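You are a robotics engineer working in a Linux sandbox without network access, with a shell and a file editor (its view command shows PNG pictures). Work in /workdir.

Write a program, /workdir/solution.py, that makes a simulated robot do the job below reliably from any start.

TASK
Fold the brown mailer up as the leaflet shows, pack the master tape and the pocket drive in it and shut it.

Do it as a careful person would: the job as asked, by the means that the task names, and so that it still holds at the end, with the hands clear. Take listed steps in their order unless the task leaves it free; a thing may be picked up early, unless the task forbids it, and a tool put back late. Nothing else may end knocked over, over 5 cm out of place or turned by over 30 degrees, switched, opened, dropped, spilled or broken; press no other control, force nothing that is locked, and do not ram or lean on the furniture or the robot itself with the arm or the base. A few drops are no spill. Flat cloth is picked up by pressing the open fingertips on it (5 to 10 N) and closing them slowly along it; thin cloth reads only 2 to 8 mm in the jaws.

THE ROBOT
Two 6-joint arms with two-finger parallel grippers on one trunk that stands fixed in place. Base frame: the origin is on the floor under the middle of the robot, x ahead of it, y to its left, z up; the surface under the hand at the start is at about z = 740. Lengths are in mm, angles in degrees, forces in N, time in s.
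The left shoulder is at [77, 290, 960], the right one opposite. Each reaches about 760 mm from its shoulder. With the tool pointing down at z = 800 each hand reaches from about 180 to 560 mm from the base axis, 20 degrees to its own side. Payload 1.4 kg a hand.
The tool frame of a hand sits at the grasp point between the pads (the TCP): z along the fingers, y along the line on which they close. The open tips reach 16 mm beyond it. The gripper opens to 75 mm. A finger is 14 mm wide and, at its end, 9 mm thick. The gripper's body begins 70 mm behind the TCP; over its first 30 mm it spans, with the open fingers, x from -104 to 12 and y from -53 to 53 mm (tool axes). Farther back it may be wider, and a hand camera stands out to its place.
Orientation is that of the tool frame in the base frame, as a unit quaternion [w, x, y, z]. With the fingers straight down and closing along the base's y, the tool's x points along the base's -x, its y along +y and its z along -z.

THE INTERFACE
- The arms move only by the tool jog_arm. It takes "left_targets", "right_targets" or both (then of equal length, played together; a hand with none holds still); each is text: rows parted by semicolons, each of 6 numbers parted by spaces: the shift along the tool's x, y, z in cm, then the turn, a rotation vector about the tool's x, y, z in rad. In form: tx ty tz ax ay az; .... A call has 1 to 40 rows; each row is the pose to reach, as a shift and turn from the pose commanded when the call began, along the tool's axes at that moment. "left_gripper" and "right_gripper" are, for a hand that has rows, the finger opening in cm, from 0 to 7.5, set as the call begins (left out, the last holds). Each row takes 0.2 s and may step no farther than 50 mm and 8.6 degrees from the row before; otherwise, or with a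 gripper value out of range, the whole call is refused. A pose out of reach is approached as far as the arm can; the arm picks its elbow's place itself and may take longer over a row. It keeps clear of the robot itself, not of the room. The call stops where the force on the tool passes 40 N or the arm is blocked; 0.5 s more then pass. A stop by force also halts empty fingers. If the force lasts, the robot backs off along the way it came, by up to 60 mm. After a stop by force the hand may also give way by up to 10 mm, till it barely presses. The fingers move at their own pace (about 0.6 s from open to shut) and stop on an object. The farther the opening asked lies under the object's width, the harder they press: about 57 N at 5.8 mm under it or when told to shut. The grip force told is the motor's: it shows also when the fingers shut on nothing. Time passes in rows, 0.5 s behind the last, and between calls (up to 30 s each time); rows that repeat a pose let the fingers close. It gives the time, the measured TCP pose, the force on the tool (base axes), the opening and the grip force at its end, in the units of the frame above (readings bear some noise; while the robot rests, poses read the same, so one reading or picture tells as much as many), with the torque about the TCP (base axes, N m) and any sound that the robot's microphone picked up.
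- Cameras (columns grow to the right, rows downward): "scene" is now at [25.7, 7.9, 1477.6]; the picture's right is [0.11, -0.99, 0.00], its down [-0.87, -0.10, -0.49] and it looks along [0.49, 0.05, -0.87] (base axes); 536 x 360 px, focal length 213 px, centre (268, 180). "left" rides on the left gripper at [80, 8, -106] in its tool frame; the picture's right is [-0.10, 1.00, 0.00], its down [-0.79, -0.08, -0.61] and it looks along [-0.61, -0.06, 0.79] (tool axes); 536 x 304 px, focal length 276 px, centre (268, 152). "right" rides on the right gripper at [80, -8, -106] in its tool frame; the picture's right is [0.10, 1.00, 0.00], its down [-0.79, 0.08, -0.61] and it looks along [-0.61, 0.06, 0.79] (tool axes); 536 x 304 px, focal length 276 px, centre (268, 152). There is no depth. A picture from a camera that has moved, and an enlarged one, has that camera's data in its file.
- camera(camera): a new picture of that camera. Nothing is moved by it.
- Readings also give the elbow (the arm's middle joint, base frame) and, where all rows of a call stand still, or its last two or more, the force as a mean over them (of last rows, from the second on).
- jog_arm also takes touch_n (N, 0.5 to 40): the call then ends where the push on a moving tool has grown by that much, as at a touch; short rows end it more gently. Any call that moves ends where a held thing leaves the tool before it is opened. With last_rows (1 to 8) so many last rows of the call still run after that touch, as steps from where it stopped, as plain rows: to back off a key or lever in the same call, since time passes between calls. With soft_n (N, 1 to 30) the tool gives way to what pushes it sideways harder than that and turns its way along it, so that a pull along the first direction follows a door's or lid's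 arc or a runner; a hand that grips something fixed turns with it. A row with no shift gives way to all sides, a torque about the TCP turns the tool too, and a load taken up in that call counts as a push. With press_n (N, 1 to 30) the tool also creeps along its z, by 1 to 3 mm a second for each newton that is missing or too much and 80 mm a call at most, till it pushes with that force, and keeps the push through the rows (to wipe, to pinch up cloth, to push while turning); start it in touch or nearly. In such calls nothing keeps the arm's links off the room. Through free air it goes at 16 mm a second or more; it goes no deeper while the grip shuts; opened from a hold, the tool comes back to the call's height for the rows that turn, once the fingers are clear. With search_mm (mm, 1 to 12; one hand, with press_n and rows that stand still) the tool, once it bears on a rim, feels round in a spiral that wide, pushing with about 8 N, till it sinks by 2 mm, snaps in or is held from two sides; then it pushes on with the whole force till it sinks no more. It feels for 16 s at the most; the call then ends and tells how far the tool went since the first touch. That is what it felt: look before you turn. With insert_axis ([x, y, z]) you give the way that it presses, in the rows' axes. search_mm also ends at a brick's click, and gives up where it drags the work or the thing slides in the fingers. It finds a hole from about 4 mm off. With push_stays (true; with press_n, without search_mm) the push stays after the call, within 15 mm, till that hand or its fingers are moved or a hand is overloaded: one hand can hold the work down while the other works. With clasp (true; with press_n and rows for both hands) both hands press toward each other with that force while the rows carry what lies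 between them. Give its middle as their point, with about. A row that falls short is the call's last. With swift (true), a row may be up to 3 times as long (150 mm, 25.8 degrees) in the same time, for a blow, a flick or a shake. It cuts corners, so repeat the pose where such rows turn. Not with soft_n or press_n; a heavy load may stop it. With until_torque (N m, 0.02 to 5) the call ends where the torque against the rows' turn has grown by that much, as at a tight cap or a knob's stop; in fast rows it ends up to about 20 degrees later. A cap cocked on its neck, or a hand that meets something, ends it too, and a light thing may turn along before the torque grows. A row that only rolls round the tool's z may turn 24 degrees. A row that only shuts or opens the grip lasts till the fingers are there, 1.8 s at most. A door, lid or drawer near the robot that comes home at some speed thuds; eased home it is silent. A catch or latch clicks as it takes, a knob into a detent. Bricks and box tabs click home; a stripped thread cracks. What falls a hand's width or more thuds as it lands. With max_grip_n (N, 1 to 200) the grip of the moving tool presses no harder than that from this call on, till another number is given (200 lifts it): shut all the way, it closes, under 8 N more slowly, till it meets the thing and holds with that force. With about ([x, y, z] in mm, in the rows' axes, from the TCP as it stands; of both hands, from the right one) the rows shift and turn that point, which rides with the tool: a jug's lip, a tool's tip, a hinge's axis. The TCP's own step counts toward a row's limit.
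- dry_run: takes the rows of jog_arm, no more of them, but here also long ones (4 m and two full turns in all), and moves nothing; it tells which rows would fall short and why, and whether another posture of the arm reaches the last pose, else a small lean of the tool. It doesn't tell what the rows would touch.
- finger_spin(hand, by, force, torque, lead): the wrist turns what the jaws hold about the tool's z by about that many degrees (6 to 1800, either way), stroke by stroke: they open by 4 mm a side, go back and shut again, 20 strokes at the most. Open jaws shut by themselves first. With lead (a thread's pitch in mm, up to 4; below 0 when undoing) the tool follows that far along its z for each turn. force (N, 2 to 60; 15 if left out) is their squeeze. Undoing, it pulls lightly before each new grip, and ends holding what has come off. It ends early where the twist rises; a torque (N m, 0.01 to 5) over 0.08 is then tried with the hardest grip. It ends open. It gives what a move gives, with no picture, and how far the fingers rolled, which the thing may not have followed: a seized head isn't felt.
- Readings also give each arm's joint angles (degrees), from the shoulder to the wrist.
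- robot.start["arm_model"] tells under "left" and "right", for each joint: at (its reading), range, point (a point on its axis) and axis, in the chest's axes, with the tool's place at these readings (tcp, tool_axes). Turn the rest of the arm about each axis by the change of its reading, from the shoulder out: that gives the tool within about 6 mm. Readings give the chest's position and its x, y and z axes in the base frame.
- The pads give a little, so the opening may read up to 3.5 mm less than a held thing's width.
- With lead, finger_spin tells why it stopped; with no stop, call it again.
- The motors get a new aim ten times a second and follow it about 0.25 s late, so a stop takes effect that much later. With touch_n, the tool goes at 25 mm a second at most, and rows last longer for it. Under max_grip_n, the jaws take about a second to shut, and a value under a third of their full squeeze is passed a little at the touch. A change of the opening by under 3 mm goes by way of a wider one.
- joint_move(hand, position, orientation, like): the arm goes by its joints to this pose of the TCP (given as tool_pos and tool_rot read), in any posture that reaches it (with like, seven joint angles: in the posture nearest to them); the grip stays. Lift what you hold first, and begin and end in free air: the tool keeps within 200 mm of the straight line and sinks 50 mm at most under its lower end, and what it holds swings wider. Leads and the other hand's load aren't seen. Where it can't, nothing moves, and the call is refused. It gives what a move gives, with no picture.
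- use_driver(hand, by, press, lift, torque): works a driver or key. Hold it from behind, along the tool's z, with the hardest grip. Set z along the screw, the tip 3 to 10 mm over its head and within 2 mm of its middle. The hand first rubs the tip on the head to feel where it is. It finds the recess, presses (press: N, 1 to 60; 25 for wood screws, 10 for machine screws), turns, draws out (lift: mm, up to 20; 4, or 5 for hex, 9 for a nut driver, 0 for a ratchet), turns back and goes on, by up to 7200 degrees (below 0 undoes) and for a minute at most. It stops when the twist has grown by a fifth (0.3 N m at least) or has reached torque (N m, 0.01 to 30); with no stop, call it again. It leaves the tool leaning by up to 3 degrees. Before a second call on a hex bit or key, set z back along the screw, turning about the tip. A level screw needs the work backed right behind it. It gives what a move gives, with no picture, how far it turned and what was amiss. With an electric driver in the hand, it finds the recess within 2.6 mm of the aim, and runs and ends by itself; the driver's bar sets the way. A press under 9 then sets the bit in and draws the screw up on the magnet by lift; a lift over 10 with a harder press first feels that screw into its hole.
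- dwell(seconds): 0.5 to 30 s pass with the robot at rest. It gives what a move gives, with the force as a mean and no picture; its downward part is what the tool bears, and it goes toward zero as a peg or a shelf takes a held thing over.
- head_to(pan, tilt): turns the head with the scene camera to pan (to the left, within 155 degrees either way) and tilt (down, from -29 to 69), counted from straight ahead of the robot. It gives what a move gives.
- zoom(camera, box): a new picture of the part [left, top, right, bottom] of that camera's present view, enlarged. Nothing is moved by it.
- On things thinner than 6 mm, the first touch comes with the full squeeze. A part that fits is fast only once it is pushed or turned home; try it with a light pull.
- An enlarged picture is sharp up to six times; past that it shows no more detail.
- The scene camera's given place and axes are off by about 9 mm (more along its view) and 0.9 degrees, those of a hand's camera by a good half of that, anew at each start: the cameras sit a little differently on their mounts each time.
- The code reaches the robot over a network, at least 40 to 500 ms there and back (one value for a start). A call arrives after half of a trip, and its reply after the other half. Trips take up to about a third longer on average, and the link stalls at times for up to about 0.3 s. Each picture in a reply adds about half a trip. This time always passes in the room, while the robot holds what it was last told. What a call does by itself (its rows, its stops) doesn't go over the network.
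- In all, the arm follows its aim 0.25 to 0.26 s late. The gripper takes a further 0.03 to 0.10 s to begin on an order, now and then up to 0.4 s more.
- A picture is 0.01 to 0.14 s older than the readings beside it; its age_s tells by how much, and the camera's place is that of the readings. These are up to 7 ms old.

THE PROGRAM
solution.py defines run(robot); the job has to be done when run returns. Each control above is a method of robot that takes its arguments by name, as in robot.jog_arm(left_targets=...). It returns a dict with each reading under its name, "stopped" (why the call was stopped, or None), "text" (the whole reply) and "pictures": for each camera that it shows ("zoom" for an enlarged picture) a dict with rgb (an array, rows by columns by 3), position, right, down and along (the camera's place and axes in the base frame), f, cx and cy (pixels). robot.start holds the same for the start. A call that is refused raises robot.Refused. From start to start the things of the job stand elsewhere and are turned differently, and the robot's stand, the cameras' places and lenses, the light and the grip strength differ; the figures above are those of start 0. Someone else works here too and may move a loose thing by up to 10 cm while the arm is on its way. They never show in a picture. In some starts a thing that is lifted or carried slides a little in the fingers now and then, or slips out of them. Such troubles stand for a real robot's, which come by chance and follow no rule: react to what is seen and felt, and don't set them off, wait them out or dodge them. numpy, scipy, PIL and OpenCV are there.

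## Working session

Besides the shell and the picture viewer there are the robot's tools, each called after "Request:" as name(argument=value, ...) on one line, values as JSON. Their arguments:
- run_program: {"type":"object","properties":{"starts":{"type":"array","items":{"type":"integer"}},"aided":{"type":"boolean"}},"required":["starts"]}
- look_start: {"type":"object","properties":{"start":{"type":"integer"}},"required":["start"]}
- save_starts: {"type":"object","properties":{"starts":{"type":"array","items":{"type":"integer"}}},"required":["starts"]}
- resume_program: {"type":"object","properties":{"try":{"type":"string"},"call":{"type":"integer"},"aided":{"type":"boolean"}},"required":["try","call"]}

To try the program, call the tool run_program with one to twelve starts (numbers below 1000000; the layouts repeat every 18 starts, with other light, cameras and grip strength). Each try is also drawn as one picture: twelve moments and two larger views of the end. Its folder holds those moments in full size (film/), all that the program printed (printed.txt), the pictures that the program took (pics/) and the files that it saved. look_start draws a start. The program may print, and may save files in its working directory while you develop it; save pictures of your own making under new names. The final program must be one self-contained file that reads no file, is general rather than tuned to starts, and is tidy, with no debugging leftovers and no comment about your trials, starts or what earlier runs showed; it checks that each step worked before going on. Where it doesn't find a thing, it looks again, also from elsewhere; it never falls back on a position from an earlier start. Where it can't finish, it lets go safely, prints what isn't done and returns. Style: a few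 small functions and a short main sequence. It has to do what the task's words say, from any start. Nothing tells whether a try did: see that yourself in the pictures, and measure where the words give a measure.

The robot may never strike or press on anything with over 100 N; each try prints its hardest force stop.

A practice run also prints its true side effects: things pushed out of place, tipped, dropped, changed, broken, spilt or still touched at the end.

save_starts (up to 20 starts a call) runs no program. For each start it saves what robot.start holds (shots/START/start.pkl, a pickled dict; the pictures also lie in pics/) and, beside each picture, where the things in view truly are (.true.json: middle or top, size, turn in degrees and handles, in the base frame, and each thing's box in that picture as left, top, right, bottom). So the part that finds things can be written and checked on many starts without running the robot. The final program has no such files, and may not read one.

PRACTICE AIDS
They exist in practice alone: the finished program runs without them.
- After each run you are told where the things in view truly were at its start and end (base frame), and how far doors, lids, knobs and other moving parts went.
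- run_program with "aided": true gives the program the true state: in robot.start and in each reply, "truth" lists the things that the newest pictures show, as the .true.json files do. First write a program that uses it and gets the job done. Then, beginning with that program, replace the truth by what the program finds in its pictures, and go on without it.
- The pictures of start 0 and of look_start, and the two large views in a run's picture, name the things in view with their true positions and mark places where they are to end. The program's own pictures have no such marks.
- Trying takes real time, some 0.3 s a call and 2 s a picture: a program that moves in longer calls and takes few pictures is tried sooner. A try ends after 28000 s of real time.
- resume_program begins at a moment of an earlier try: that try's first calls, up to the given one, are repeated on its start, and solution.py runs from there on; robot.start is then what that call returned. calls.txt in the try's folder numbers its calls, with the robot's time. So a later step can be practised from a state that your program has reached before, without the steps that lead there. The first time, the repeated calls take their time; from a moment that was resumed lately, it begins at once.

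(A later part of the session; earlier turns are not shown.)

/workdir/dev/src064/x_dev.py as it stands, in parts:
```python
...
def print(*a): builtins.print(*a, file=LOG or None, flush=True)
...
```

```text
truly, at the end (base frame, mm): brown mailer middle [404.0, 29.0, 741.0], turned -88.0 degrees; brown mailer inside top [408.0, 29.0, 743.0], turned -88.0 degrees; brown mailer left wall top middle [401.0, 109.0, 803.0], turned to 80.4 degrees (shut 90.0, open 0.0); brown mailer left front ear middle [372.0, 108.0, 771.0], turned to 89.7 degrees (shut 90.0, open 0.0); brown mailer left outer wall middle [400.0, 112.0, 772.0], turned to 89.6 degrees (shut 90.0, open 0.0); brown mailer left inner wall middle [401.0, 105.0, 774.0], turned to 98.9 degrees (shut 90.0, open 0.0); brown mailer left lid wing middle [403.0, 96.0, 778.0], turned to 102.1 degrees (shut 90.0, open 0.0); brown mailer left back ear middle [429.0, 110.0, 770.0], turned to 89.5 degrees (shut 90.0, open 0.0); brown mailer right wall top middle [407.0, -51.0, 803.0], turned to 80.3 degrees (shut 90.0, open 0.0); brown mailer right front ear middle [378.0, -52.0, 771.0], turned to 89.7 degrees (shut 90.0, open 0.0); brown mailer right outer wall middle [407.0, -54.0, 772.0], turned to 89.6 degrees (shut 90.0, open 0.0); brown mailer right inner wall middle [407.0, -47.0, 774.0], turned to 98.9 degrees (shut 90.0, open 0.0); brown mailer right lid wing middle [408.0, -38.0, 778.0], turned to 101.3 degrees (shut 90.0, open 0.0); brown mailer right back ear middle [435.0, -50.0, 770.0], turned to 89.5 degrees (shut 90.0, open 0.0); brown mailer lid middle [405.0, 29.0, 800.0], turned to 91.9 degrees (shut 90.0, open 0.0); brown mailer front wall middle [352.0, 27.0, 772.0], turned to 89.7 degrees (shut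 90.0, open 0.0)
truly, parts that move: brown mailer front wall turns from 90 (shut) to 0 (open) degrees: 0 at the start, 0 to 144.4 on the way, 89.7 at the end; brown mailer left front ear turns from 90 (shut) to 0 (open) degrees: -0 at the start, -17.3 to 169 on the way, 89.7 at the end; brown mailer right front ear turns from 90 (shut) to 0 (open) degrees: -0 at the start, -17.3 to 169.9 on the way, 89.7 at the end; brown mailer left outer wall turns from 90 (shut) to 0 (open) degrees: -0 at the start, -0 to 90.4 on the way, 89.6 at the end; brown mailer right outer wall turns from 90 (shut) to 0 (open) degrees: -0 at the start, -0.1 to 90.4 on the way, 89.6 at the end; brown mailer right inner wall turns from 90 (shut) to 0 (open) degrees: -0 at the start, -0.1 to 112.2 on the way, 98.9 at the end; brown mailer back wall turns from 90 (shut) to 0 (open) degrees: -0 at the start, -0 to 91.8 on the way, 90.8 at the end; brown mailer left wall top turns from 90 (shut) to 0 (open) degrees: -0 at the start, -0 to 96.7 on the way, 80.4 at the end
Setback: a move was stopped
The mailer is folded, packed and shut.

start 1044: the program ran to its end; ended at 1046 s after 450 calls; force stops 0; side effects: none; picture: runs/064_start1044/film.png
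truly, at the start (base frame, mm): brown mailer middle [476.0, 83.0, 742.0], turned -16.0 degrees; master tape middle [398.0, -150.0, 748.0], turned 117.0 degrees; brown mailer inside top [477.0, 87.0, 743.0], turned -16.0 degrees; pocket drive middle [524.0, -165.0, 748.0], turned 25.0 degrees; brown mailer left inner wall middle [302.0, 131.0, 742.0], turned to -0.0 degrees (shut 90.0, open 0.0); brown mailer left wall top middle [333.0, 123.0, 742.0], turned to -0.0 degrees (shut 90.0, open 0.0); brown mailer left outer wall middle [366.0, 114.0, 742.0], turned to -0.0 degrees (shut 90.0, open 0.0); brown mailer left front ear middle [355.0, 33.0, 742.0], turned to -0.0 degrees (shut 90.0, open 0.0); brown mailer left back ear middle [399.0, 188.0, 742.0], turned to -0.0 degrees (shut 90.0, open 0.0); brown mailer front wall middle [454.0, 4.0, 742.0], turned to -0.0 degrees (shut 90.0, open 0.0); brown mailer left lid wing middle [429.0, 265.0, 742.0], turned to -0.0 degrees (shut 90.0, open 0.0); brown mailer back wall middle [498.0, 162.0, 742.0], turned to -0.0 degrees (shut 90.0, open 0.0); brown mailer right front ear middle [553.0, -22.0, 742.0], turned to -0.0 degrees (shut 90.0, open 0.0); brown mailer lid middle [519.0, 239.0, 742.0], turned to 0.0 degrees (shut 90.0, open 0.0); brown mailer tuck flap middle [540.0, 313.0, 741.0], turned to 0.0 degrees (shut 90.0, open 0.0); brown mailer right back ear middle [596.0, 133.0, 742.0], turned to -0.0 degrees (shut 90.0, open 0.0)
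truly, at the end (base frame, mm): brown mailer middle [394.0, 17.0, 741.0], turned -94.0 degrees; brown mailer inside top [398.0, 16.0, 743.0], turned -94.0 degrees; brown mailer left wall top middle [400.0, 97.0, 803.0], turned to 77.2 degrees (shut 90.0, open 0.0); brown mailer left front ear middle [371.0, 98.0, 771.0], turned to 89.7 degrees (shut 90.0, open 0.0); brown mailer left outer wall middle [400.0, 100.0, 772.0], turned to 89.7 degrees (shut 90.0, open 0.0); brown mailer left inner wall middle [399.0, 93.0, 774.0], turned to 101.9 degrees (shut 90.0, open 0.0); brown mailer left lid wing middle [400.0, 84.0, 778.0], turned to 101.1 degrees (shut 90.0, open 0.0); brown mailer left back ear middle [428.0, 95.0, 770.0], turned to 89.5 degrees (shut 90.0, open 0.0); brown mailer right wall top middle [389.0, -63.0, 803.0], turned to 80.8 degrees (shut 90.0, open 0.0); brown mailer right front ear middle [360.0, -61.0, 771.0], turned to 89.8 degrees (shut 90.0, open 0.0); brown mailer right outer wall middle [389.0, -67.0, 772.0], turned to 89.6 degrees (shut 90.0, open 0.0); green synth lead middle [378.0, 462.0, 743.0]; brown mailer right inner wall middle [389.0, -60.0, 774.0], turned to 98.4 degrees (shut 90.0, open 0.0); brown mailer right lid wing middle [391.0, -56.0, 778.0], turned to 89.1 degrees (shut 90.0, open 0.0); brown mailer lid middle [395.0, 17.0, 800.0], turned to 91.9 degrees (shut 90.0, open 0.0); brown mailer front wall middle [343.0, 20.0, 772.0], turned to 89.7 degrees (shut 90.0, open 0.0)
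truly, parts that move: brown mailer left inner wall turns from 90 (shut) to 0 (open) degrees: -0 at the start, -0 to 113.3 on the way, 101.9 at the end; brown mailer left wall top turns from 90 (shut) to 0 (open) degrees: -0 at the start, -0 to 88.4 on the way, 77.2 at the end; brown mailer left outer wall turns from 90 (shut) to 0 (open) degrees: -0 at the start, -0 to 90.6 on the way, 89.7 at the end; brown mailer left front ear turns from 90 (shut) to 0 (open) degrees: -0 at the start, -18.3 to 170.2 on the way, 89.7 at the end; brown mailer left back ear turns from 90 (shut) to 0 (open) degrees: -0 at the start, -1.6 to 145 on the way, 89.5 at the end; brown mailer front wall turns from 90 (shut) to 0 (open) degrees: -0 at the start, -0.1 to 144.8 on the way, 89.7 at the end; brown mailer left lid wing turns from 90 (shut) to 0 (open) degrees: -0 at the start, -25.1 to 171.7 on the way, 101.1 at the end; brown mailer back wall turns from 90 (shut) to 0 (open) degrees: -0 at the start, -0 to 91.4 on the way, 90.8 at the end
The mailer is folded, packed and shut.

start 1045: the program ran to its end; ended at 924 s after 420 calls; force stops 0; side effects: none; picture: runs/064_start1045/film.png
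truly, at the start (base frame, mm): brown mailer middle [296.0, 113.0, 742.0], turned 178.0 degrees; master tape middle [210.0, -247.0, 748.0], turned 146.0 degrees; brown mailer inside top [296.0, 109.0, 743.0], turned 178.0 degrees; pocket drive middle [340.0, -332.0, 748.0], turned -95.0 degrees; green plug middle [323.0, 441.0, 746.0], turned -90.0 degrees; green plug middle [323.0, 483.0, 746.0], turned -90.0 degrees; green synth lead middle [228.0, 462.0, 743.0]; red plug middle [323.0, 530.0, 746.0], turned -90.0 degrees; red synth lead middle [228.0, 551.0, 743.0]; red plug middle [323.0, 572.0, 746.0], turned -90.0 degrees; brown mailer tuck flap middle [287.0, -126.0, 742.0], turned to 0.0 degrees (shut 90.0, open 0.0); white plug middle [324.0, 619.0, 746.0], turned -90.0 degrees; brown mailer lid middle [290.0, -49.0, 742.0], turned to -0.0 degrees (shut 90.0, open 0.0); brown mailer left lid wing middle [384.0, -53.0, 742.0], turned to -0.0 degrees (shut 90.0, open 0.0); brown mailer front wall middle [299.0, 195.0, 742.0], turned to -0.0 degrees (shut 90.0, open 0.0); brown mailer right front ear middle [197.0, 197.0, 742.0], turned to -0.0 degrees (shut 90.0, open 0.0)
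truly, at the end (base frame, mm): brown mailer middle [389.0, 19.0, 741.0], turned -90.0 degrees; brown mailer inside top [393.0, 19.0, 743.0], turned -90.0 degrees; brown mailer left wall top middle [390.0, 100.0, 803.0], turned to 80.8 degrees (shut 90.0, open 0.0); brown mailer left front ear middle [361.0, 100.0, 771.0], turned to 89.7 degrees (shut 90.0, open 0.0); brown mailer left outer wall middle [390.0, 103.0, 772.0], turned to 89.6 degrees (shut 90.0, open 0.0); brown mailer left inner wall middle [390.0, 96.0, 774.0], turned to 98.4 degrees (shut 90.0, open 0.0); green plug middle [323.0, 441.0, 746.0], turned -90.0 degrees; brown mailer left lid wing middle [391.0, 87.0, 778.0], turned to 102.1 degrees (shut 90.0, open 0.0); brown mailer right wall top middle [389.0, -61.0, 803.0], turned to 80.7 degrees (shut 90.0, open 0.0); brown mailer left back ear middle [418.0, 99.0, 770.0], turned to 89.5 degrees (shut 90.0, open 0.0); brown mailer right front ear middle [359.0, -60.0, 771.0], turned to 89.7 degrees (shut 90.0, open 0.0); brown mailer right outer wall middle [389.0, -64.0, 772.0], turned to 89.6 degrees (shut 90.0, open 0.0); brown mailer right inner wall middle [389.0, -57.0, 774.0], turned to 98.5 degrees (shut 90.0, open 0.0); green synth lead middle [228.0, 462.0, 743.0]; green plug middle [323.0, 483.0, 746.0], turned -90.0 degrees; brown mailer right lid wing middle [390.0, -49.0, 778.0], turned to 100.1 degrees (shut 90.0, open 0.0)
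truly, parts that move: brown mailer tuck flap turns from 90 (shut) to 0 (open) degrees: 0 at the start, -3.4 to 128.2 on the way, 88 at the end; brown mailer lid turns from 90 (shut) to 0 (open) degrees: -0 at the start, -4.4 to 91.6 on the way, 91.5 at the end; brown mailer left lid wing turns from 90 (shut) to 0 (open) degrees: -0 at the start, -26.4 to 172 on the way, 102.1 at the end; brown mailer front wall turns from 90 (shut) to 0 (open) degrees: -0 at the start, -0 to 145.5 on the way, 89.3 at the end; brown mailer right front ear turns from 90 (shut) to 0 (open) degrees: -0 at the start, -20 to 169.8 on the way, 89.7 at the end; brown mailer left front ear turns from 90 (shut) to 0 (open) degrees: -0 at the start, -20 to 169.6 on the way, 89.7 at the end; brown mailer left outer wall turns from 90 (shut) to 0 (open) degrees: -0 at the start, -0.1 to 90.4 on the way, 89.6 at the end; brown mailer left wall top turns from 90 (shut) to 0 (open) degrees: -0 at the start, -0 to 97.9 on the way, 80.8 at the end
The mailer is folded, packed and shut.

start 1046: the program ran to its end; ended at 812 s after 392 calls; force stops 0; side effects: none; picture: runs/064_start1046/film.png
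truly, at the start (base frame, mm): brown mailer middle [425.0, 170.0, 742.0], turned -146.0 degrees; master tape middle [354.0, -300.0, 748.0], turned 8.0 degrees; brown mailer inside top [427.0, 167.0, 743.0], turned -146.0 degrees; pocket drive middle [643.0, -224.0, 748.0], turned -132.0 degrees; brown mailer right outer wall middle [330.0, 107.0, 742.0], turned to -0.0 degrees (shut 90.0, open 0.0); brown mailer right front ear middle [295.0, 180.0, 742.0], turned to -0.0 degrees (shut 90.0, open 0.0); brown mailer right lid wing middle [437.0, -17.0, 742.0], turned to -0.0 degrees (shut 90.0, open 0.0); brown mailer right wall top middle [302.0, 88.0, 742.0], turned to -0.0 degrees (shut 90.0, open 0.0); brown mailer right inner wall middle [274.0, 70.0, 742.0], turned to -0.0 degrees (shut 90.0, open 0.0); brown mailer right back ear middle [384.0, 47.0, 742.0], turned to -0.0 degrees (shut 90.0, open 0.0); brown mailer front wall middle [379.0, 238.0, 742.0], turned to -0.0 degrees (shut 90.0, open 0.0); brown mailer back wall middle [470.0, 102.0, 742.0], turned to -0.1 degrees (shut 90.0, open 0.0); brown mailer lid middle [515.0, 35.0, 742.0], turned to -0.0 degrees (shut 90.0, open 0.0); brown mailer tuck flap middle [558.0, -28.0, 742.0], turned to 0.0 degrees (shut 90.0, open 0.0); brown mailer left front ear middle [465.0, 294.0, 742.0], turned to -0.0 degrees (shut 90.0, open 0.0); brown mailer left outer wall middle [519.0, 234.0, 742.0], turned to -0.0 degrees (shut 90.0, open 0.0)
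truly, at the end (base frame, mm): brown mailer middle [398.0, 26.0, 741.0], turned -85.0 degrees; brown mailer inside top [402.0, 26.0, 743.0], turned -85.0 degrees; brown mailer left wall top middle [392.0, 105.0, 803.0], turned to 80.6 degrees (shut 90.0, open 0.0); brown mailer left front ear middle [363.0, 103.0, 771.0], turned to 89.5 degrees (shut 90.0, open 0.0); brown mailer left outer wall middle [392.0, 109.0, 772.0], turned to 89.6 degrees (shut 90.0, open 0.0); brown mailer left inner wall middle [392.0, 102.0, 774.0], turned to 98.6 degrees (shut 90.0, open 0.0); brown mailer left lid wing middle [395.0, 93.0, 778.0], turned to 101.0 degrees (shut 90.0, open 0.0); brown mailer left back ear middle [420.0, 108.0, 770.0], turned to 89.5 degrees (shut 90.0, open 0.0); brown mailer right wall top middle [405.0, -54.0, 803.0], turned to 80.3 degrees (shut 90.0, open 0.0); green synth lead middle [378.0, 462.0, 743.0]; brown mailer right front ear middle [376.0, -57.0, 771.0], turned to 89.5 degrees (shut 90.0, open 0.0); brown mailer right outer wall middle [405.0, -58.0, 772.0], turned to 89.6 degrees (shut 90.0, open 0.0); brown mailer right inner wall middle [405.0, -51.0, 774.0], turned to 98.9 degrees (shut 90.0, open 0.0); brown mailer right lid wing middle [405.0, -42.0, 778.0], turned to 100.9 degrees (shut 90.0, open 0.0); brown mailer lid middle [399.0, 26.0, 800.0], turned to 91.7 degrees (shut 90.0, open 0.0); brown mailer right back ear middle [433.0, -52.0, 770.0], turned to 89.5 degrees (shut 90.0, open 0.0)
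truly, parts that move: brown mailer right outer wall turns from 90 (shut) to 0 (open) degrees: -0 at the start, -0.1 to 90.4 on the way, 89.6 at the end; brown mailer right front ear turns from 90 (shut) to 0 (open) degrees: -0 at the start, -20.3 to 169.7 on the way, 89.5 at the end; brown mailer right lid wing turns from 90 (shut) to 0 (open) degrees: -0 at the start, -0.7 to 172 on the way, 100.9 at the end; brown mailer right wall top turns from 90 (shut) to 0 (open) degrees: -0 at the start, -0.4 to 97.6 on the way, 80.3 at the end; brown mailer right inner wall turns from 90 (shut) to 0 (open) degrees: -0 at the start, -0.1 to 111.6 on the way, 98.9 at the end; brown mailer right back ear turns from 90 (shut) to 0 (open) degrees: -0 at the start, -0.9 to 140.3 on the way, 89.5 at the end; brown mailer front wall turns from 90 (shut) to 0 (open) degrees: -0 at the start, -0 to 145.6 on the way, 89.5 at the end; brown mailer back wall turns from 90 (shut) to 0 (open) degrees: -0.1 at the start, -0.1 to 91.4 on the way, 90.9 at the end
The mailer is folded, packed and shut.

start 1047: the program ran to its end; ended at 1123 s after 514 calls; force stops 0; side effects: none; picture: runs/064_start1047/film.png
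truly, at the start (base frame, mm): brown mailer middle [311.0, 96.0, 742.0], turned 54.0 degrees; master tape middle [423.0, -136.0, 748.0], turned -99.0 degrees; brown mailer inside top [308.0, 98.0, 743.0], turned 54.0 degrees; pocket drive middle [606.0, 62.0, 748.0], turned -12.0 degrees; brown mailer right back ear middle [306.0, 226.0, 742.0], turned to -0.0 degrees (shut 90.0, open 0.0); brown mailer left front ear middle [315.0, -35.0, 742.0], turned to -0.0 degrees (shut 90.0, open 0.0); brown mailer right outer wall middle [378.0, 188.0, 742.0], turned to -0.0 degrees (shut 90.0, open 0.0); brown mailer right wall top middle [398.0, 215.0, 742.0], turned to -0.0 degrees (shut 90.0, open 0.0); brown mailer right inner wall middle [418.0, 241.0, 742.0], turned to -0.0 degrees (shut 90.0, open 0.0); brown mailer right lid wing middle [235.0, 268.0, 742.0], turned to -0.0 degrees (shut 90.0, open 0.0); brown mailer left wall top middle [223.0, -24.0, 742.0], turned to -0.0 degrees (shut 90.0, open 0.0); brown mailer left inner wall middle [204.0, -50.0, 742.0], turned to -0.0 degrees (shut 90.0, open 0.0); brown mailer left outer wall middle [243.0, 4.0, 742.0], turned to -0.0 degrees (shut 90.0, open 0.0); brown mailer back wall middle [245.0, 144.0, 742.0], turned to -0.1 degrees (shut 90.0, open 0.0); brown mailer right front ear middle [436.0, 131.0, 742.0], turned to 0.0 degrees (shut 90.0, open 0.0); brown mailer lid middle [180.0, 192.0, 742.0], turned to -0.0 degrees (shut 90.0, open 0.0)
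truly, at the end (base frame, mm): brown mailer middle [391.0, 14.0, 741.0], turned -90.0 degrees; brown mailer inside top [395.0, 15.0, 743.0], turned -90.0 degrees; brown mailer left wall top middle [390.0, 95.0, 803.0], turned to 80.8 degrees (shut 90.0, open 0.0); brown mailer left outer wall middle [390.0, 98.0, 772.0], turned to 89.6 degrees (shut 90.0, open 0.0); brown mailer left inner wall middle [390.0, 91.0, 774.0], turned to 98.4 degrees (shut 90.0, open 0.0); brown mailer left lid wing middle [392.0, 82.0, 778.0], turned to 101.0 degrees (shut 90.0, open 0.0); mailer leaflet middle [460.0, 471.0, 873.0], turned -42.0 degrees; brown mailer right wall top middle [391.0, -66.0, 803.0], turned to 80.4 degrees (shut 90.0, open 0.0); brown mailer left back ear middle [419.0, 95.0, 770.0], turned to 89.5 degrees (shut 90.0, open 0.0); brown mailer right outer wall middle [391.0, -69.0, 772.0], turned to 89.6 degrees (shut 90.0, open 0.0); brown mailer right inner wall middle [391.0, -62.0, 774.0], turned to 98.8 degrees (shut 90.0, open 0.0); brown mailer right lid wing middle [393.0, -53.0, 778.0], turned to 100.7 degrees (shut 90.0, open 0.0); brown mailer right back ear middle [420.0, -65.0, 770.0], turned to 89.5 degrees (shut 90.0, open 0.0); brown mailer lid middle [392.0, 14.0, 800.0], turned to 92.1 degrees (shut 90.0, open 0.0); brown mailer front wall middle [339.0, 14.0, 772.0], turned to 89.9 degrees (shut 90.0, open 0.0); brown mailer tuck flap middle [342.0, 14.0, 771.0], turned to 87.4 degrees (shut 90.0, open 0.0)
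truly, parts that move: brown mailer right back ear turns from 90 (shut) to 0 (open) degrees: -0 at the start, -0.6 to 143.3 on the way, 89.5 at the end; brown mailer left front ear turns from 90 (shut) to 0 (open) degrees: -0 at the start, -17.8 to 168.3 on the way, 89.5 at the end; brown mailer right outer wall turns from 90 (shut) to 0 (open) degrees: -0 at the start, -0.1 to 90.4 on the way, 89.6 at the end; brown mailer right wall top turns from 90 (shut) to 0 (open) degrees: -0 at the start, -0.3 to 97.3 on the way, 80.4 at the end; brown mailer right inner wall turns from 90 (shut) to 0 (open) degrees: -0 at the start, -0 to 111.7 on the way, 98.8 at the end; brown mailer right lid wing turns from 90 (shut) to 0 (open) degrees: -0 at the start, -1 to 169 on the way, 100.7 at the end; brown mailer left wall top turns from 90 (shut) to 0 (open) degrees: -0 at the start, -0.1 to 98.9 on the way, 80.8 at the end; brown mailer left inner wall turns from 90 (shut) to 0 (open) degrees: -0 at the start, -0 to 111.6 on the way, 98.4 at the end
The mailer is folded, packed and shut.

start 1048: the program ran to its end; ended at 855 s after 386 calls; force stops 0; side effects: none; picture: runs/064_start1048/film.png
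truly, at the start (base frame, mm): brown mailer middle [279.0, 92.0, 741.0], turned -73.0 degrees; master tape middle [237.0, -158.0, 748.0], turned -5.0 degrees; brown mailer inside top [283.0, 93.0, 743.0], turned -73.0 degrees; pocket drive middle [297.0, -307.0, 748.0], turned -138.0 degrees; brown mailer front wall middle [201.0, 68.0, 741.0], turned to 0.0 degrees (shut 90.0, open 0.0); brown mailer right outer wall middle [312.0, -18.0, 741.0], turned to -0.0 degrees (shut 90.0, open 0.0); brown mailer right front ear middle [232.0, -30.0, 741.0], turned to -0.0 degrees (shut 90.0, open 0.0); brown mailer back wall middle [358.0, 115.0, 741.0], turned to -0.0 degrees (shut 90.0, open 0.0); brown mailer right wall top middle [322.0, -50.0, 741.0], turned to -0.0 degrees (shut 90.0, open 0.0); brown mailer right back ear middle [386.0, 16.0, 741.0], turned to 0.0 degrees (shut 90.0, open 0.0); brown mailer left front ear middle [173.0, 167.0, 741.0], turned to -0.0 degrees (shut 90.0, open 0.0); brown mailer left outer wall middle [247.0, 201.0, 741.0], turned to -0.0 degrees (shut 90.0, open 0.0); brown mailer right inner wall middle [331.0, -82.0, 741.0], turned to -0.0 degrees (shut 90.0, open 0.0); brown mailer left back ear middle [327.0, 213.0, 741.0], turned to 0.0 degrees (shut 90.0, open 0.0); brown mailer left wall top middle [237.0, 233.0, 741.0], turned to -0.0 degrees (shut 90.0, open 0.0); brown mailer lid middle [435.0, 138.0, 741.0], turned to -0.0 degrees (shut 90.0, open 0.0)
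truly, at the end (base frame, mm): brown mailer middle [391.0, 12.0, 741.0], turned -92.0 degrees; brown mailer inside top [395.0, 11.0, 743.0], turned -92.0 degrees; brown mailer left wall top middle [394.0, 92.0, 803.0], turned to 78.7 degrees (shut 90.0, open 0.0); brown mailer left front ear middle [365.0, 93.0, 771.0], turned to 89.7 degrees (shut 90.0, open 0.0); brown mailer right wall top middle [388.0, -68.0, 803.0], turned to 79.0 degrees (shut 90.0, open 0.0); brown mailer left outer wall middle [394.0, 95.0, 772.0], turned to 89.7 degrees (shut 90.0, open 0.0); brown mailer left inner wall middle [394.0, 88.0, 774.0], turned to 100.5 degrees (shut 90.0, open 0.0); green plug middle [373.0, 441.0, 746.0], turned -90.0 degrees; brown mailer left lid wing middle [395.0, 79.0, 778.0], turned to 101.0 degrees (shut 90.0, open 0.0); brown mailer left back ear middle [422.0, 91.0, 770.0], turned to 89.5 degrees (shut 90.0, open 0.0); green synth lead middle [278.0, 462.0, 743.0]; brown mailer right outer wall middle [388.0, -72.0, 772.0], turned to 89.7 degrees (shut 90.0, open 0.0); brown mailer right inner wall middle [388.0, -65.0, 774.0], turned to 100.2 degrees (shut 90.0, open 0.0); brown mailer right lid wing middle [390.0, -56.0, 778.0], turned to 100.5 degrees (shut 90.0, open 0.0); brown mailer right back ear middle [417.0, -69.0, 770.0], turned to 89.5 degrees (shut 90.0, open 0.0); green plug middle [373.0, 483.0, 746.0], turned -90.0 degrees
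truly, parts that move: brown mailer front wall turns from 90 (shut) to 0 (open) degrees: 0 at the start, 0 to 143.1 on the way, 89.6 at the end; brown mailer right outer wall turns from 90 (shut) to 0 (open) degrees: -0 at the start, -0.1 to 90.9 on the way, 89.7 at the end; brown mailer right front ear turns from 90 (shut) to 0 (open) degrees: -0 at the start, -13.7 to 170.1 on the way, 89.7 at the end; brown mailer back wall turns from 90 (shut) to 0 (open) degrees: -0 at the start, -0 to 91.4 on the way, 90.9 at the end; brown mailer right wall top turns from 90 (shut) to 0 (open) degrees: -0 at the start, -0.3 to 92.2 on the way, 79 at the end; brown mailer right back ear turns from 90 (shut) to 0 (open) degrees: 0 at the start, 0 to 145.3 on the way, 89.5 at the end; brown mailer left front ear turns from 90 (shut) to 0 (open) degrees: -0 at the start, -13.7 to 169 on the way, 89.7 at the end; brown mailer left outer wall turns from 90 (shut) to 0 (open) degrees: -0 at the start, -0 to 90.4 on the way, 89.7 at the end
The mailer is folded, packed and shut.

start 1049: the program ran to its end; ended at 876 s after 436 calls; force stops 0; side effects: none; picture: runs/064_start1049/film.png
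truly, at the start (base frame, mm): brown mailer middle [426.0, 34.0, 741.0], turned -124.0 degrees; master tape middle [277.0, -155.0, 750.0], turned 156.0 degrees; brown mailer inside top [429.0, 31.0, 743.0], turned -124.0 degrees; pocket drive middle [412.0, -221.0, 748.0], turned 120.0 degrees; brown mailer front wall middle [359.0, 80.0, 741.0], turned to -0.0 degrees (shut 90.0, open 0.0); brown mailer right inner wall middle [324.0, -115.0, 741.0], turned to -0.0 degrees (shut 90.0, open 0.0); brown mailer right wall top middle [343.0, -88.0, 742.0], turned to -0.0 degrees (shut 90.0, open 0.0); brown mailer left front ear middle [418.0, 164.0, 741.0], turned to -0.0 degrees (shut 90.0, open 0.0); brown mailer right front ear middle [302.0, -5.0, 741.0], turned to -0.0 degrees (shut 90.0, open 0.0); brown mailer right back ear middle [435.0, -96.0, 741.0], turned to 0.0 degrees (shut 90.0, open 0.0); brown mailer right outer wall middle [362.0, -60.0, 742.0], turned to 0.0 degrees (shut 90.0, open 0.0); brown mailer right lid wing middle [507.0, -136.0, 741.0], turned to 0.0 degrees (shut 90.0, open 0.0); brown mailer left outer wall middle [491.0, 128.0, 741.0], turned to -0.0 degrees (shut 90.0, open 0.0); brown mailer left wall top middle [510.0, 156.0, 741.0], turned to 0.0 degrees (shut 90.0, open 0.0); brown mailer back wall middle [494.0, -13.0, 741.0], turned to -0.0 degrees (shut 90.0, open 0.0); brown mailer left inner wall middle [528.0, 183.0, 741.0], turned to 0.0 degrees (shut 90.0, open 0.0)
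truly, at the end (base frame, mm): brown mailer middle [385.0, 29.0, 741.0], turned -91.0 degrees; brown mailer left wall top middle [386.0, 109.0, 803.0], turned to 80.3 degrees (shut 90.0, open 0.0); brown mailer left front ear middle [357.0, 109.0, 771.0], turned to 89.7 degrees (shut 90.0, open 0.0); brown mailer left outer wall middle [386.0, 112.0, 772.0], turned to 89.6 degrees (shut 90.0, open 0.0); brown mailer left inner wall middle [386.0, 105.0, 774.0], turned to 98.9 degrees (shut 90.0, open 0.0); brown mailer left lid wing middle [388.0, 97.0, 778.0], turned to 100.3 degrees (shut 90.0, open 0.0); brown mailer left back ear middle [415.0, 109.0, 770.0], turned to 89.5 degrees (shut 90.0, open 0.0); brown mailer right wall top middle [385.0, -51.0, 803.0], turned to 80.5 degrees (shut 90.0, open 0.0); brown mailer right front ear middle [355.0, -51.0, 771.0], turned to 89.7 degrees (shut 90.0, open 0.0); brown mailer right outer wall middle [384.0, -55.0, 772.0], turned to 89.6 degrees (shut 90.0, open 0.0); brown mailer right inner wall middle [385.0, -47.0, 774.0], turned to 98.7 degrees (shut 90.0, open 0.0); brown mailer right lid wing middle [386.0, -39.0, 778.0], turned to 99.3 degrees (shut 90.0, open 0.0); brown mailer right back ear middle [413.0, -51.0, 770.0], turned to 89.5 degrees (shut 90.0, open 0.0); brown mailer lid middle [386.0, 29.0, 800.0], turned to 91.5 degrees (shut 90.0, open 0.0); brown mailer front wall middle [334.0, 30.0, 772.0], turned to 89.3 degrees (shut 90.0, open 0.0); brown mailer tuck flap middle [337.0, 29.0, 771.0], turned to 88.0 degrees (shut 90.0, open 0.0)
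truly, parts that move: brown mailer front wall turns from 90 (shut) to 0 (open) degrees: -0 at the start, -0 to 144.8 on the way, 89.3 at the end; brown mailer right inner wall turns from 90 (shut) to 0 (open) degrees: -0 at the start, -0 to 111.4 on the way, 98.7 at the end; brown mailer right wall top turns from 90 (shut) to 0 (open) degrees: -0 at the start, -0.2 to 96.9 on the way, 80.5 at the end; brown mailer left front ear turns from 90 (shut) to 0 (open) degrees: -0 at the start, -18.2 to 169.6 on the way, 89.7 at the end; brown mailer right front ear turns from 90 (shut) to 0 (open) degrees: -0 at the start, -18.2 to 169.2 on the way, 89.7 at the end; brown mailer right back ear turns from 90 (shut) to 0 (open) degrees: 0 at the start, -0.8 to 146.3 on the way, 89.5 at the end; brown mailer right outer wall turns from 90 (shut) to 0 (open) degrees: 0 at the start, -0.1 to 90.4 on the way, 89.6 at the end; brown mailer right lid wing turns from 90 (shut) to 0 (open) degrees: 0 at the start, -1.9 to 168.7 on the way, 99.3 at the end
The mailer is folded, packed and shut.
```

```bash
cd /workdir; ls runs/064_start1043 runs/064_start1043/film; grep -n -i "stop" runs/064_start1043/calls.txt | cut -c1-260 | head; head -3 runs/064_start1043/calls.txt | cut -c1-200; cat runs/064_start1043/printed.txt | tail -5 | cut -c1-200
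python3 - <<'E'
import cv2,glob,numpy as np
ims=[]
for d in sorted(glob.glob('runs/064_start*')):
    im=cv2.imread(sorted(glob.glob(d+'/pics/*_zoom.png'))[-1]); im=cv2.resize(im,(402,270)); cv2.putText(im,d[-4:],(5,20),0,.7,(0,255,255),2); ims.append(im)
cv2.imwrite('pics/end064.png',np.vstack([np.hstack(ims[i:i+4]) for i in (0,4,8)]))
ims=[]
for d in sorted(glob.glob('runs/064_start*')):
    z=sorted(glob.glob(d+'/pics/*_zoom.png')); im=cv2.imread(z[-6]); im=cv2.resize(im,(402,270)); cv2.putText(im,d[-4:],(5,20),0,.7,(0,255,255),2); ims.append(im)
cv2.imwrite('pics/mid064.png',np.vstack([np.hstack(ims[i:i+4]) for i in (0,4,8)]))
E
```

```text
runs/064_start1043:
calls.txt
film
film.png
pics
printed.txt
solution.py

runs/064_start1043/film:
00_0s.png
01_34s.png
02_63s.png
03_100s.png
04_149s.png
05_193s.png
06_272s.png
07_338s.png
08_474s.png
09_651s.png
10_726s.png
11_849s.png
1 1.3 s head_to
2 3.9 s jog_arm
3 4.8 s joint_move
Setback: a move was stopped
The mailer is folded, packed and shut.
```

View /workdir/pics/end064.png

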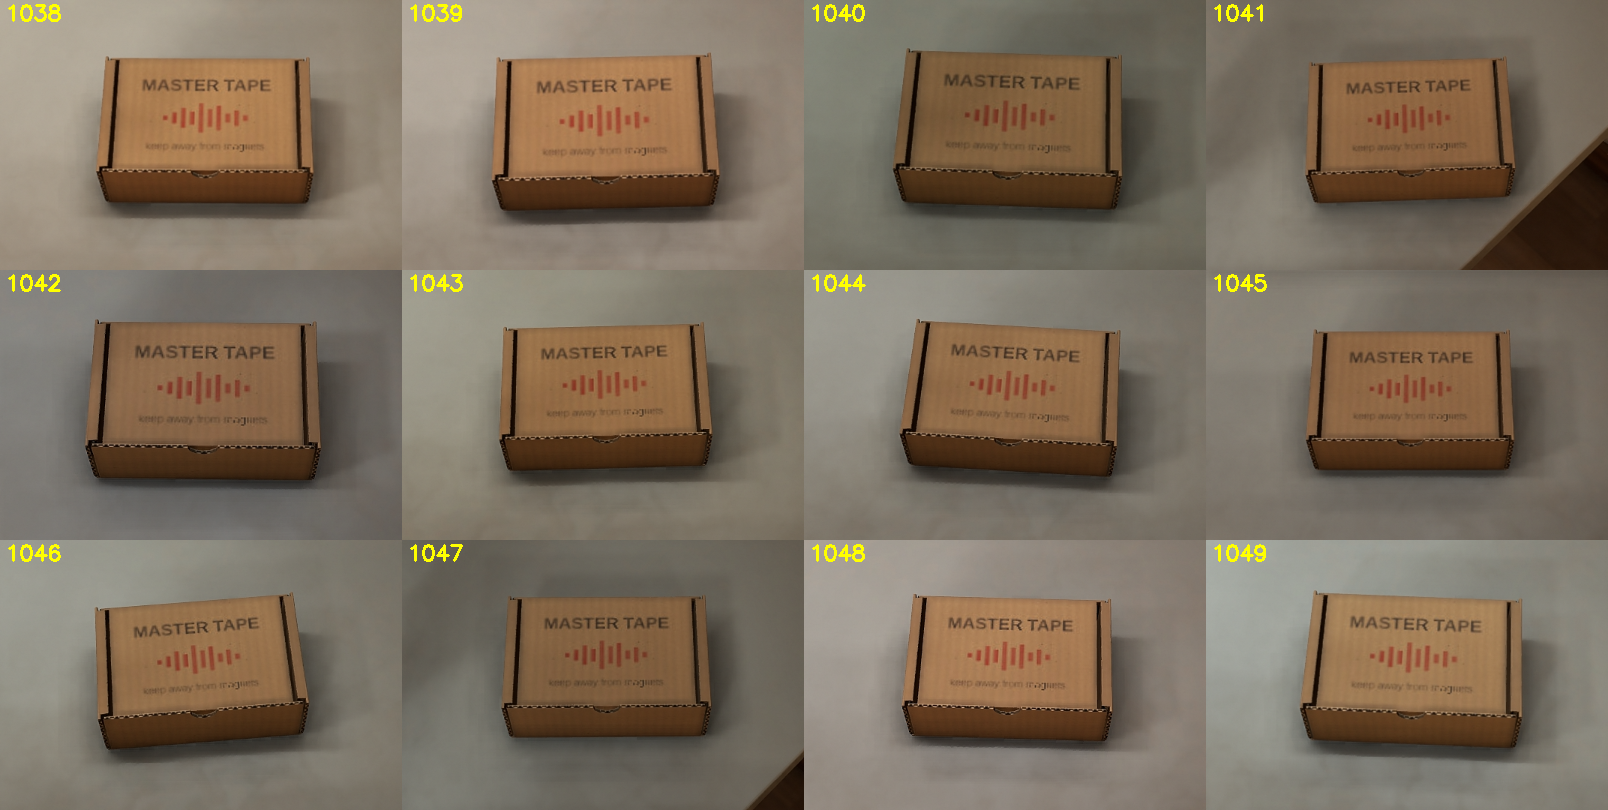

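View /workdir/pics/mid064.png

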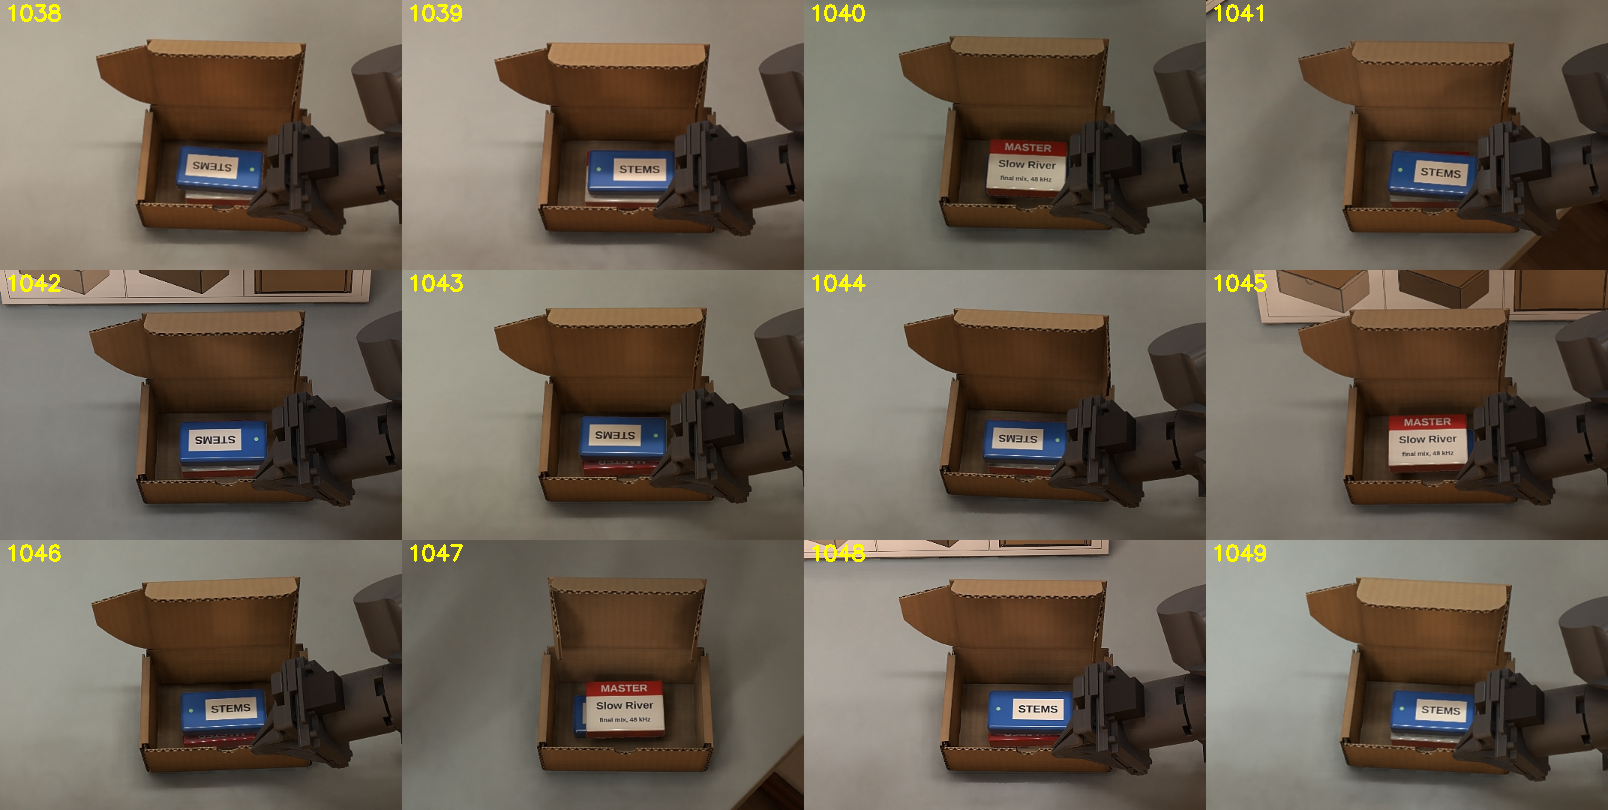

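```bash
cd /workdir; python3 - <<'E'
import cv2,glob,numpy as np
rows=[]
for s in (1040,1045):
    z=sorted(glob.glob('runs/064_start%d/pics/*_zoom.png'%s))[-20:-6]
    ims=[]
    for f in z:
        im=cv2.resize(cv2.imread(f),(228,153)); cv2.putText(im,'%d %s'%(s,f[-12:-9]),(3,14),0,.45,(0,255,255),1); ims.append(im)
    rows+=[np.hstack(ims[:7]),np.hstack(ims[7:])]
cv2.imwrite('pics/s.png',np.vstack(rows))
E
grep -n "joint_move" runs/064_start1043/calls.txt | tr '\n' ';'; echo; grep -n "joint_move" runs/064_start1046/calls.txt | tr '\n' ';'; echo; awk '{print $4}' runs/064_start1043/calls.txt | sort | uniq -c; cmp solution.py runs/064_start1043/solution.py && echo same; grep -h "STOPPED" runs/0{55,56,57,59,60,62,63}_start*/log.txt | grep -v "left the tool" | sed -E 's/row [0-9]+/row N/' | cut -c1-110 | sort | uniq -c
```

```text
3:3 4.8 s joint_move;4:4 5.7 s joint_move;68:68 154.6 s joint_move;69:69 155.5 s joint_move;333:333 707.5 s joint_move;334:334 708.4 s joint_move;356:356 755.4 s joint_move;357:357 756.4 s joint_move;376:376 797.2 s joint_move;377:377 798.1 s joint_move;
3:3 4.6 s joint_move;4:4 5.4 s joint_move;372:372 763.2 s joint_move;373:373 764.0 s joint_move;
     17 camera
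     11 dwell
      1 head_to
    314 jog_arm
     10 joint_move
     43 zoom
same
      2 STOPPED stopped in row N (left hand): the force on the tool passed its limit at 40 N (the readings are from af
     13 STOPPED stopped in row N (right hand): the arm was blocked (forearm on something outside); the commanded pose 
      3 STOPPED stopped in row N (right hand): the force on the tool passed its limit at 40 N (the readings are from a
```

View /workdir/pics/s.png

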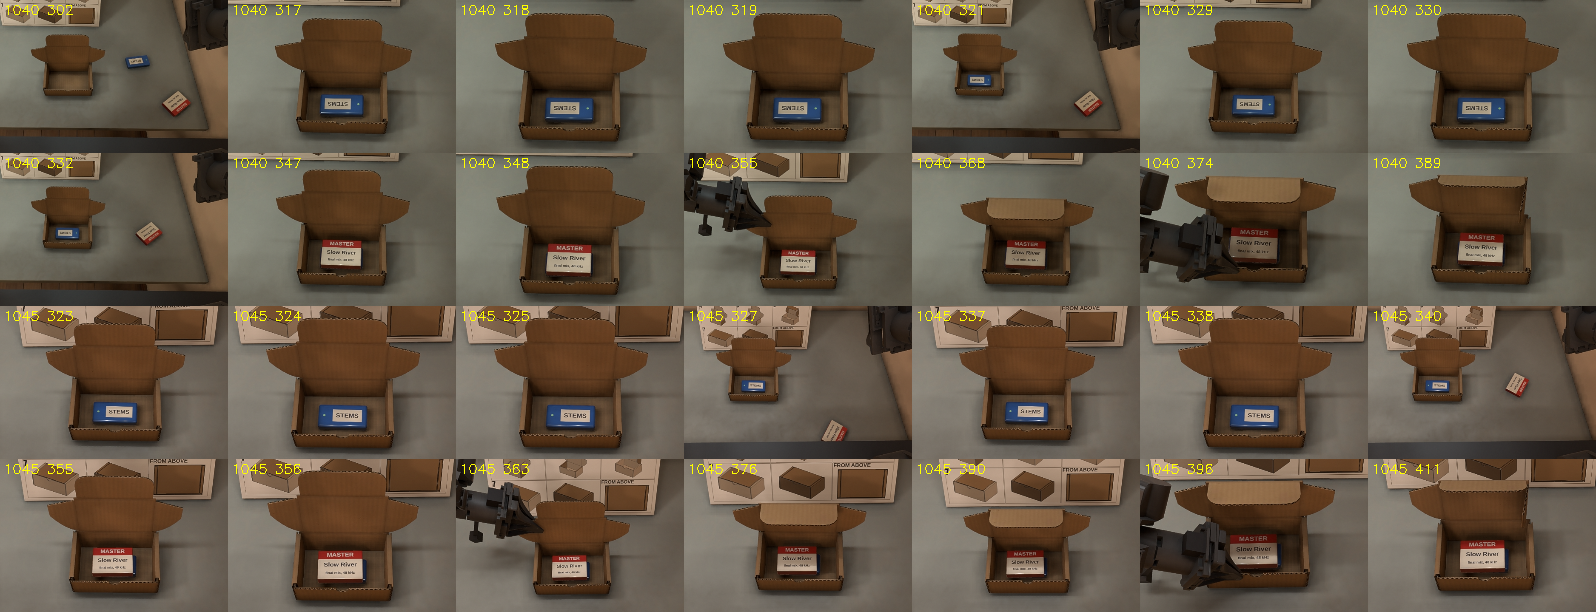

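View /workdir/runs/064_start1043/film.png

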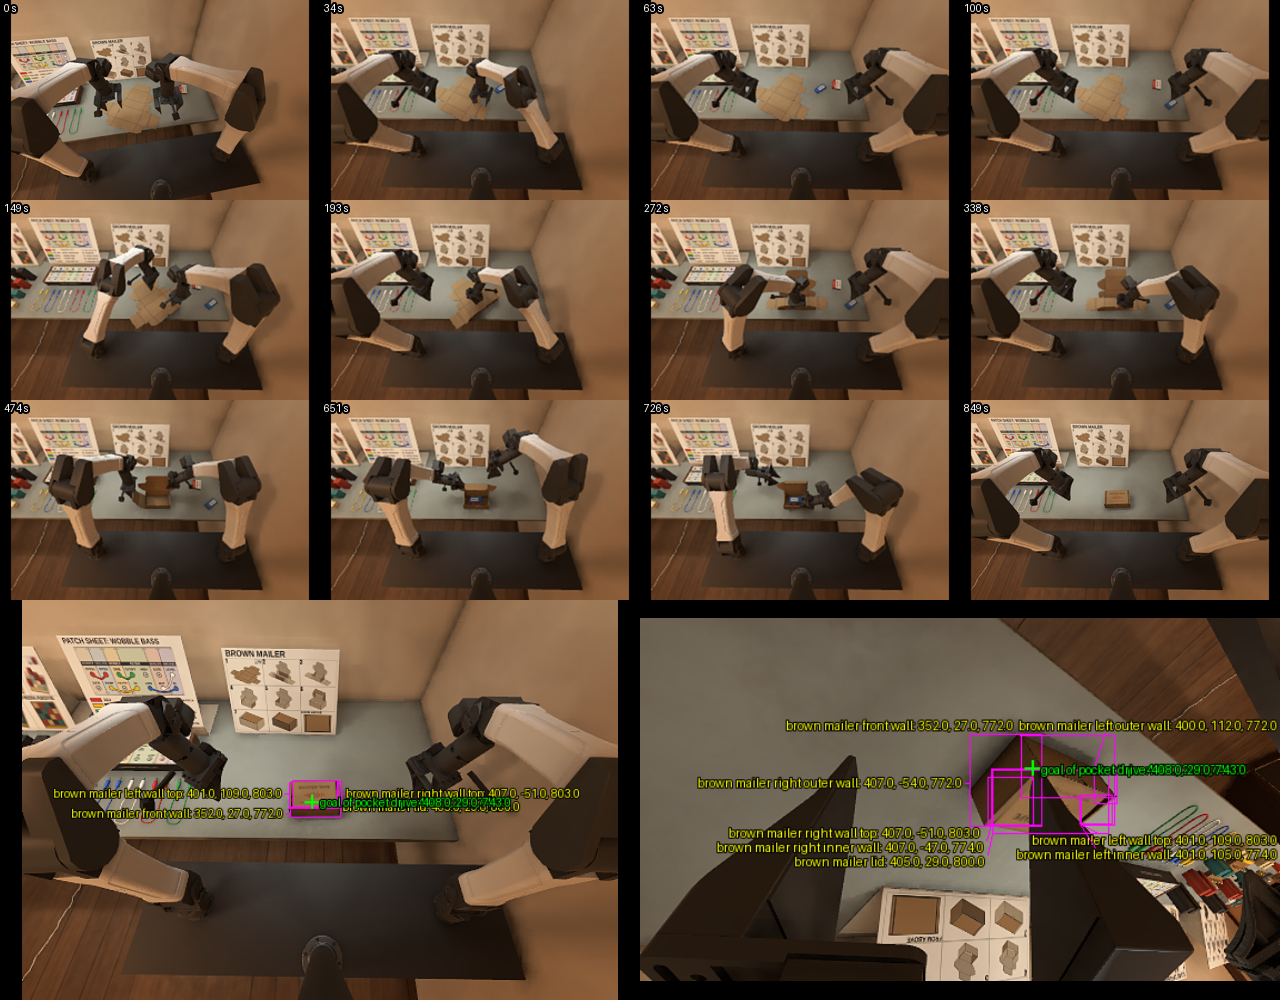

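```bash
cd /workdir; grep -c "forearm on something" runs/0{5,6}*_start*/log.txt | grep -v ":0"; for f in $(grep -l "forearm on something" runs/0{55,56,57,59,60,62,63}_start*/log.txt); do echo == $f; grep -B1 -A2 "forearm on something" $f | grep -v "^Setback" | cut -c1-190 | head -4; done; sed -n 56,70p runs/064_start1043/calls.txt | tr '\n' ';'
```

```text
runs/059_start1013/log.txt:6
runs/059_start1025/log.txt:5
runs/059_start1027/log.txt:2
== runs/059_start1013/log.txt
look      #415 fit 0.50 box [295.5 -33.8 740.9] -94.8 err [-2.5 -5.8] 0.2 tilt 0 fw=79(82?) bw=91(91?) l=52(47) tf=83(58) rfe=96(90) rbe=83(90) rlw=96(101) row=88(90) rwt=90(80.3) riw=90(99)
STOPPED stopped in row 11 (right hand): the arm was blocked (forearm on something outside); the commanded pose is now the measured one
  TEXT#417 the right forearm leant on something, up to 18 N
--
== runs/059_start1025/log.txt
look      #409 fit 0.91 box [280.  -42.6 740.5] -96.3 err [-3.  -4.6] -0.3 tilt 0 fw=78(82?) bw=93(91) l=42(42) tf=82(64) rfe=101(90) rbe=85(90) rlw=102(102) row=89(90) rwt=91(80.5) riw=88(9
STOPPED stopped in row 12 (right hand): the arm was blocked (forearm on something outside); the commanded pose is now the measured one
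  TEXT#411 the right forearm leant on something, up to 14 N
--
== runs/059_start1027/log.txt
look      #514 fit 0.93 box [290.8 -42.5 740.8] -101.0 err [-4.2 -1.5] -0.0 tilt 0 fw=79(82?) bw=92(91) l=49(48) tf=81(58) rfe=101(90) rbe=84(90) rlw=104(102) row=89(90) rwt=91(80.4) riw=87(
STOPPED stopped in row 13 (right hand): the arm was blocked (forearm on something outside); the commanded pose is now the measured one
  TEXT#516 the right forearm leant on something, up to 43 N
  TEXT#516 hardest press of base, trunk or arm so far: 41 N
56 124.9 s jog_arm;57 127.7 s jog_arm;58 127.9 s zoom;59 132.3 s jog_arm;60 133.5 s jog_arm;61 135.0 s jog_arm;62 140.2 s jog_arm;63 141.5 s jog_arm;64 143.9 s jog_arm;65 147.4 s jog_arm;66 149.0 s jog_arm;67 153.7 s jog_arm;68 154.6 s joint_move;69 155.5 s joint_move;70 155.8 s zoom;
```

View /workdir/runs/064_start1043/film/04_149s.png

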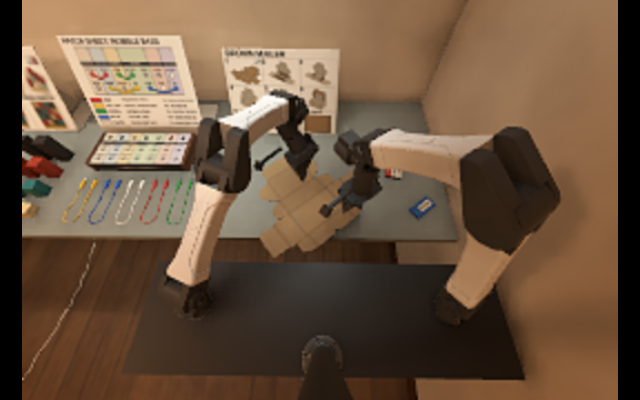

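```bash
cd /workdir; python3 - <<'E'
import cv2,glob,numpy as np
z=[f for f in sorted(glob.glob('runs/064_start1043/pics/*_zoom.png')) if 60<=int(f[-12:-9])<=100][:4]
ims=[]
for f in z:
    im=cv2.resize(cv2.imread(f),(402,270)); cv2.putText(im,f[-12:-9],(3,18),0,.6,(0,255,255),2); ims.append(im)
cv2.imwrite('pics/s.png',np.hstack(ims)); print(z)
E
grep zoom runs/064_start1043/calls.txt | sed -n 5,12p | tr '\n' ';'; ls runs/064_start1043/pics | grep zoom.png | head -12 | tr '\n' ' '; cmp solution.py dev/final064.py && echo final
```

```text
['runs/064_start1043/pics/066_zoom.png', 'runs/064_start1043/pics/074_zoom.png', 'runs/064_start1043/pics/089_zoom.png']
43 92.5 s zoom;45 96.0 s zoom;52 114.6 s zoom;58 127.9 s zoom;70 155.8 s zoom;80 187.6 s zoom;84 195.6 s zoom;91 210.9 s zoom;007_zoom.png 041_zoom.png 043_zoom.png 045_zoom.png 055_zoom.png 057_zoom.png 066_zoom.png 074_zoom.png 089_zoom.png 102_zoom.png 107_zoom.png 115_zoom.png final
```

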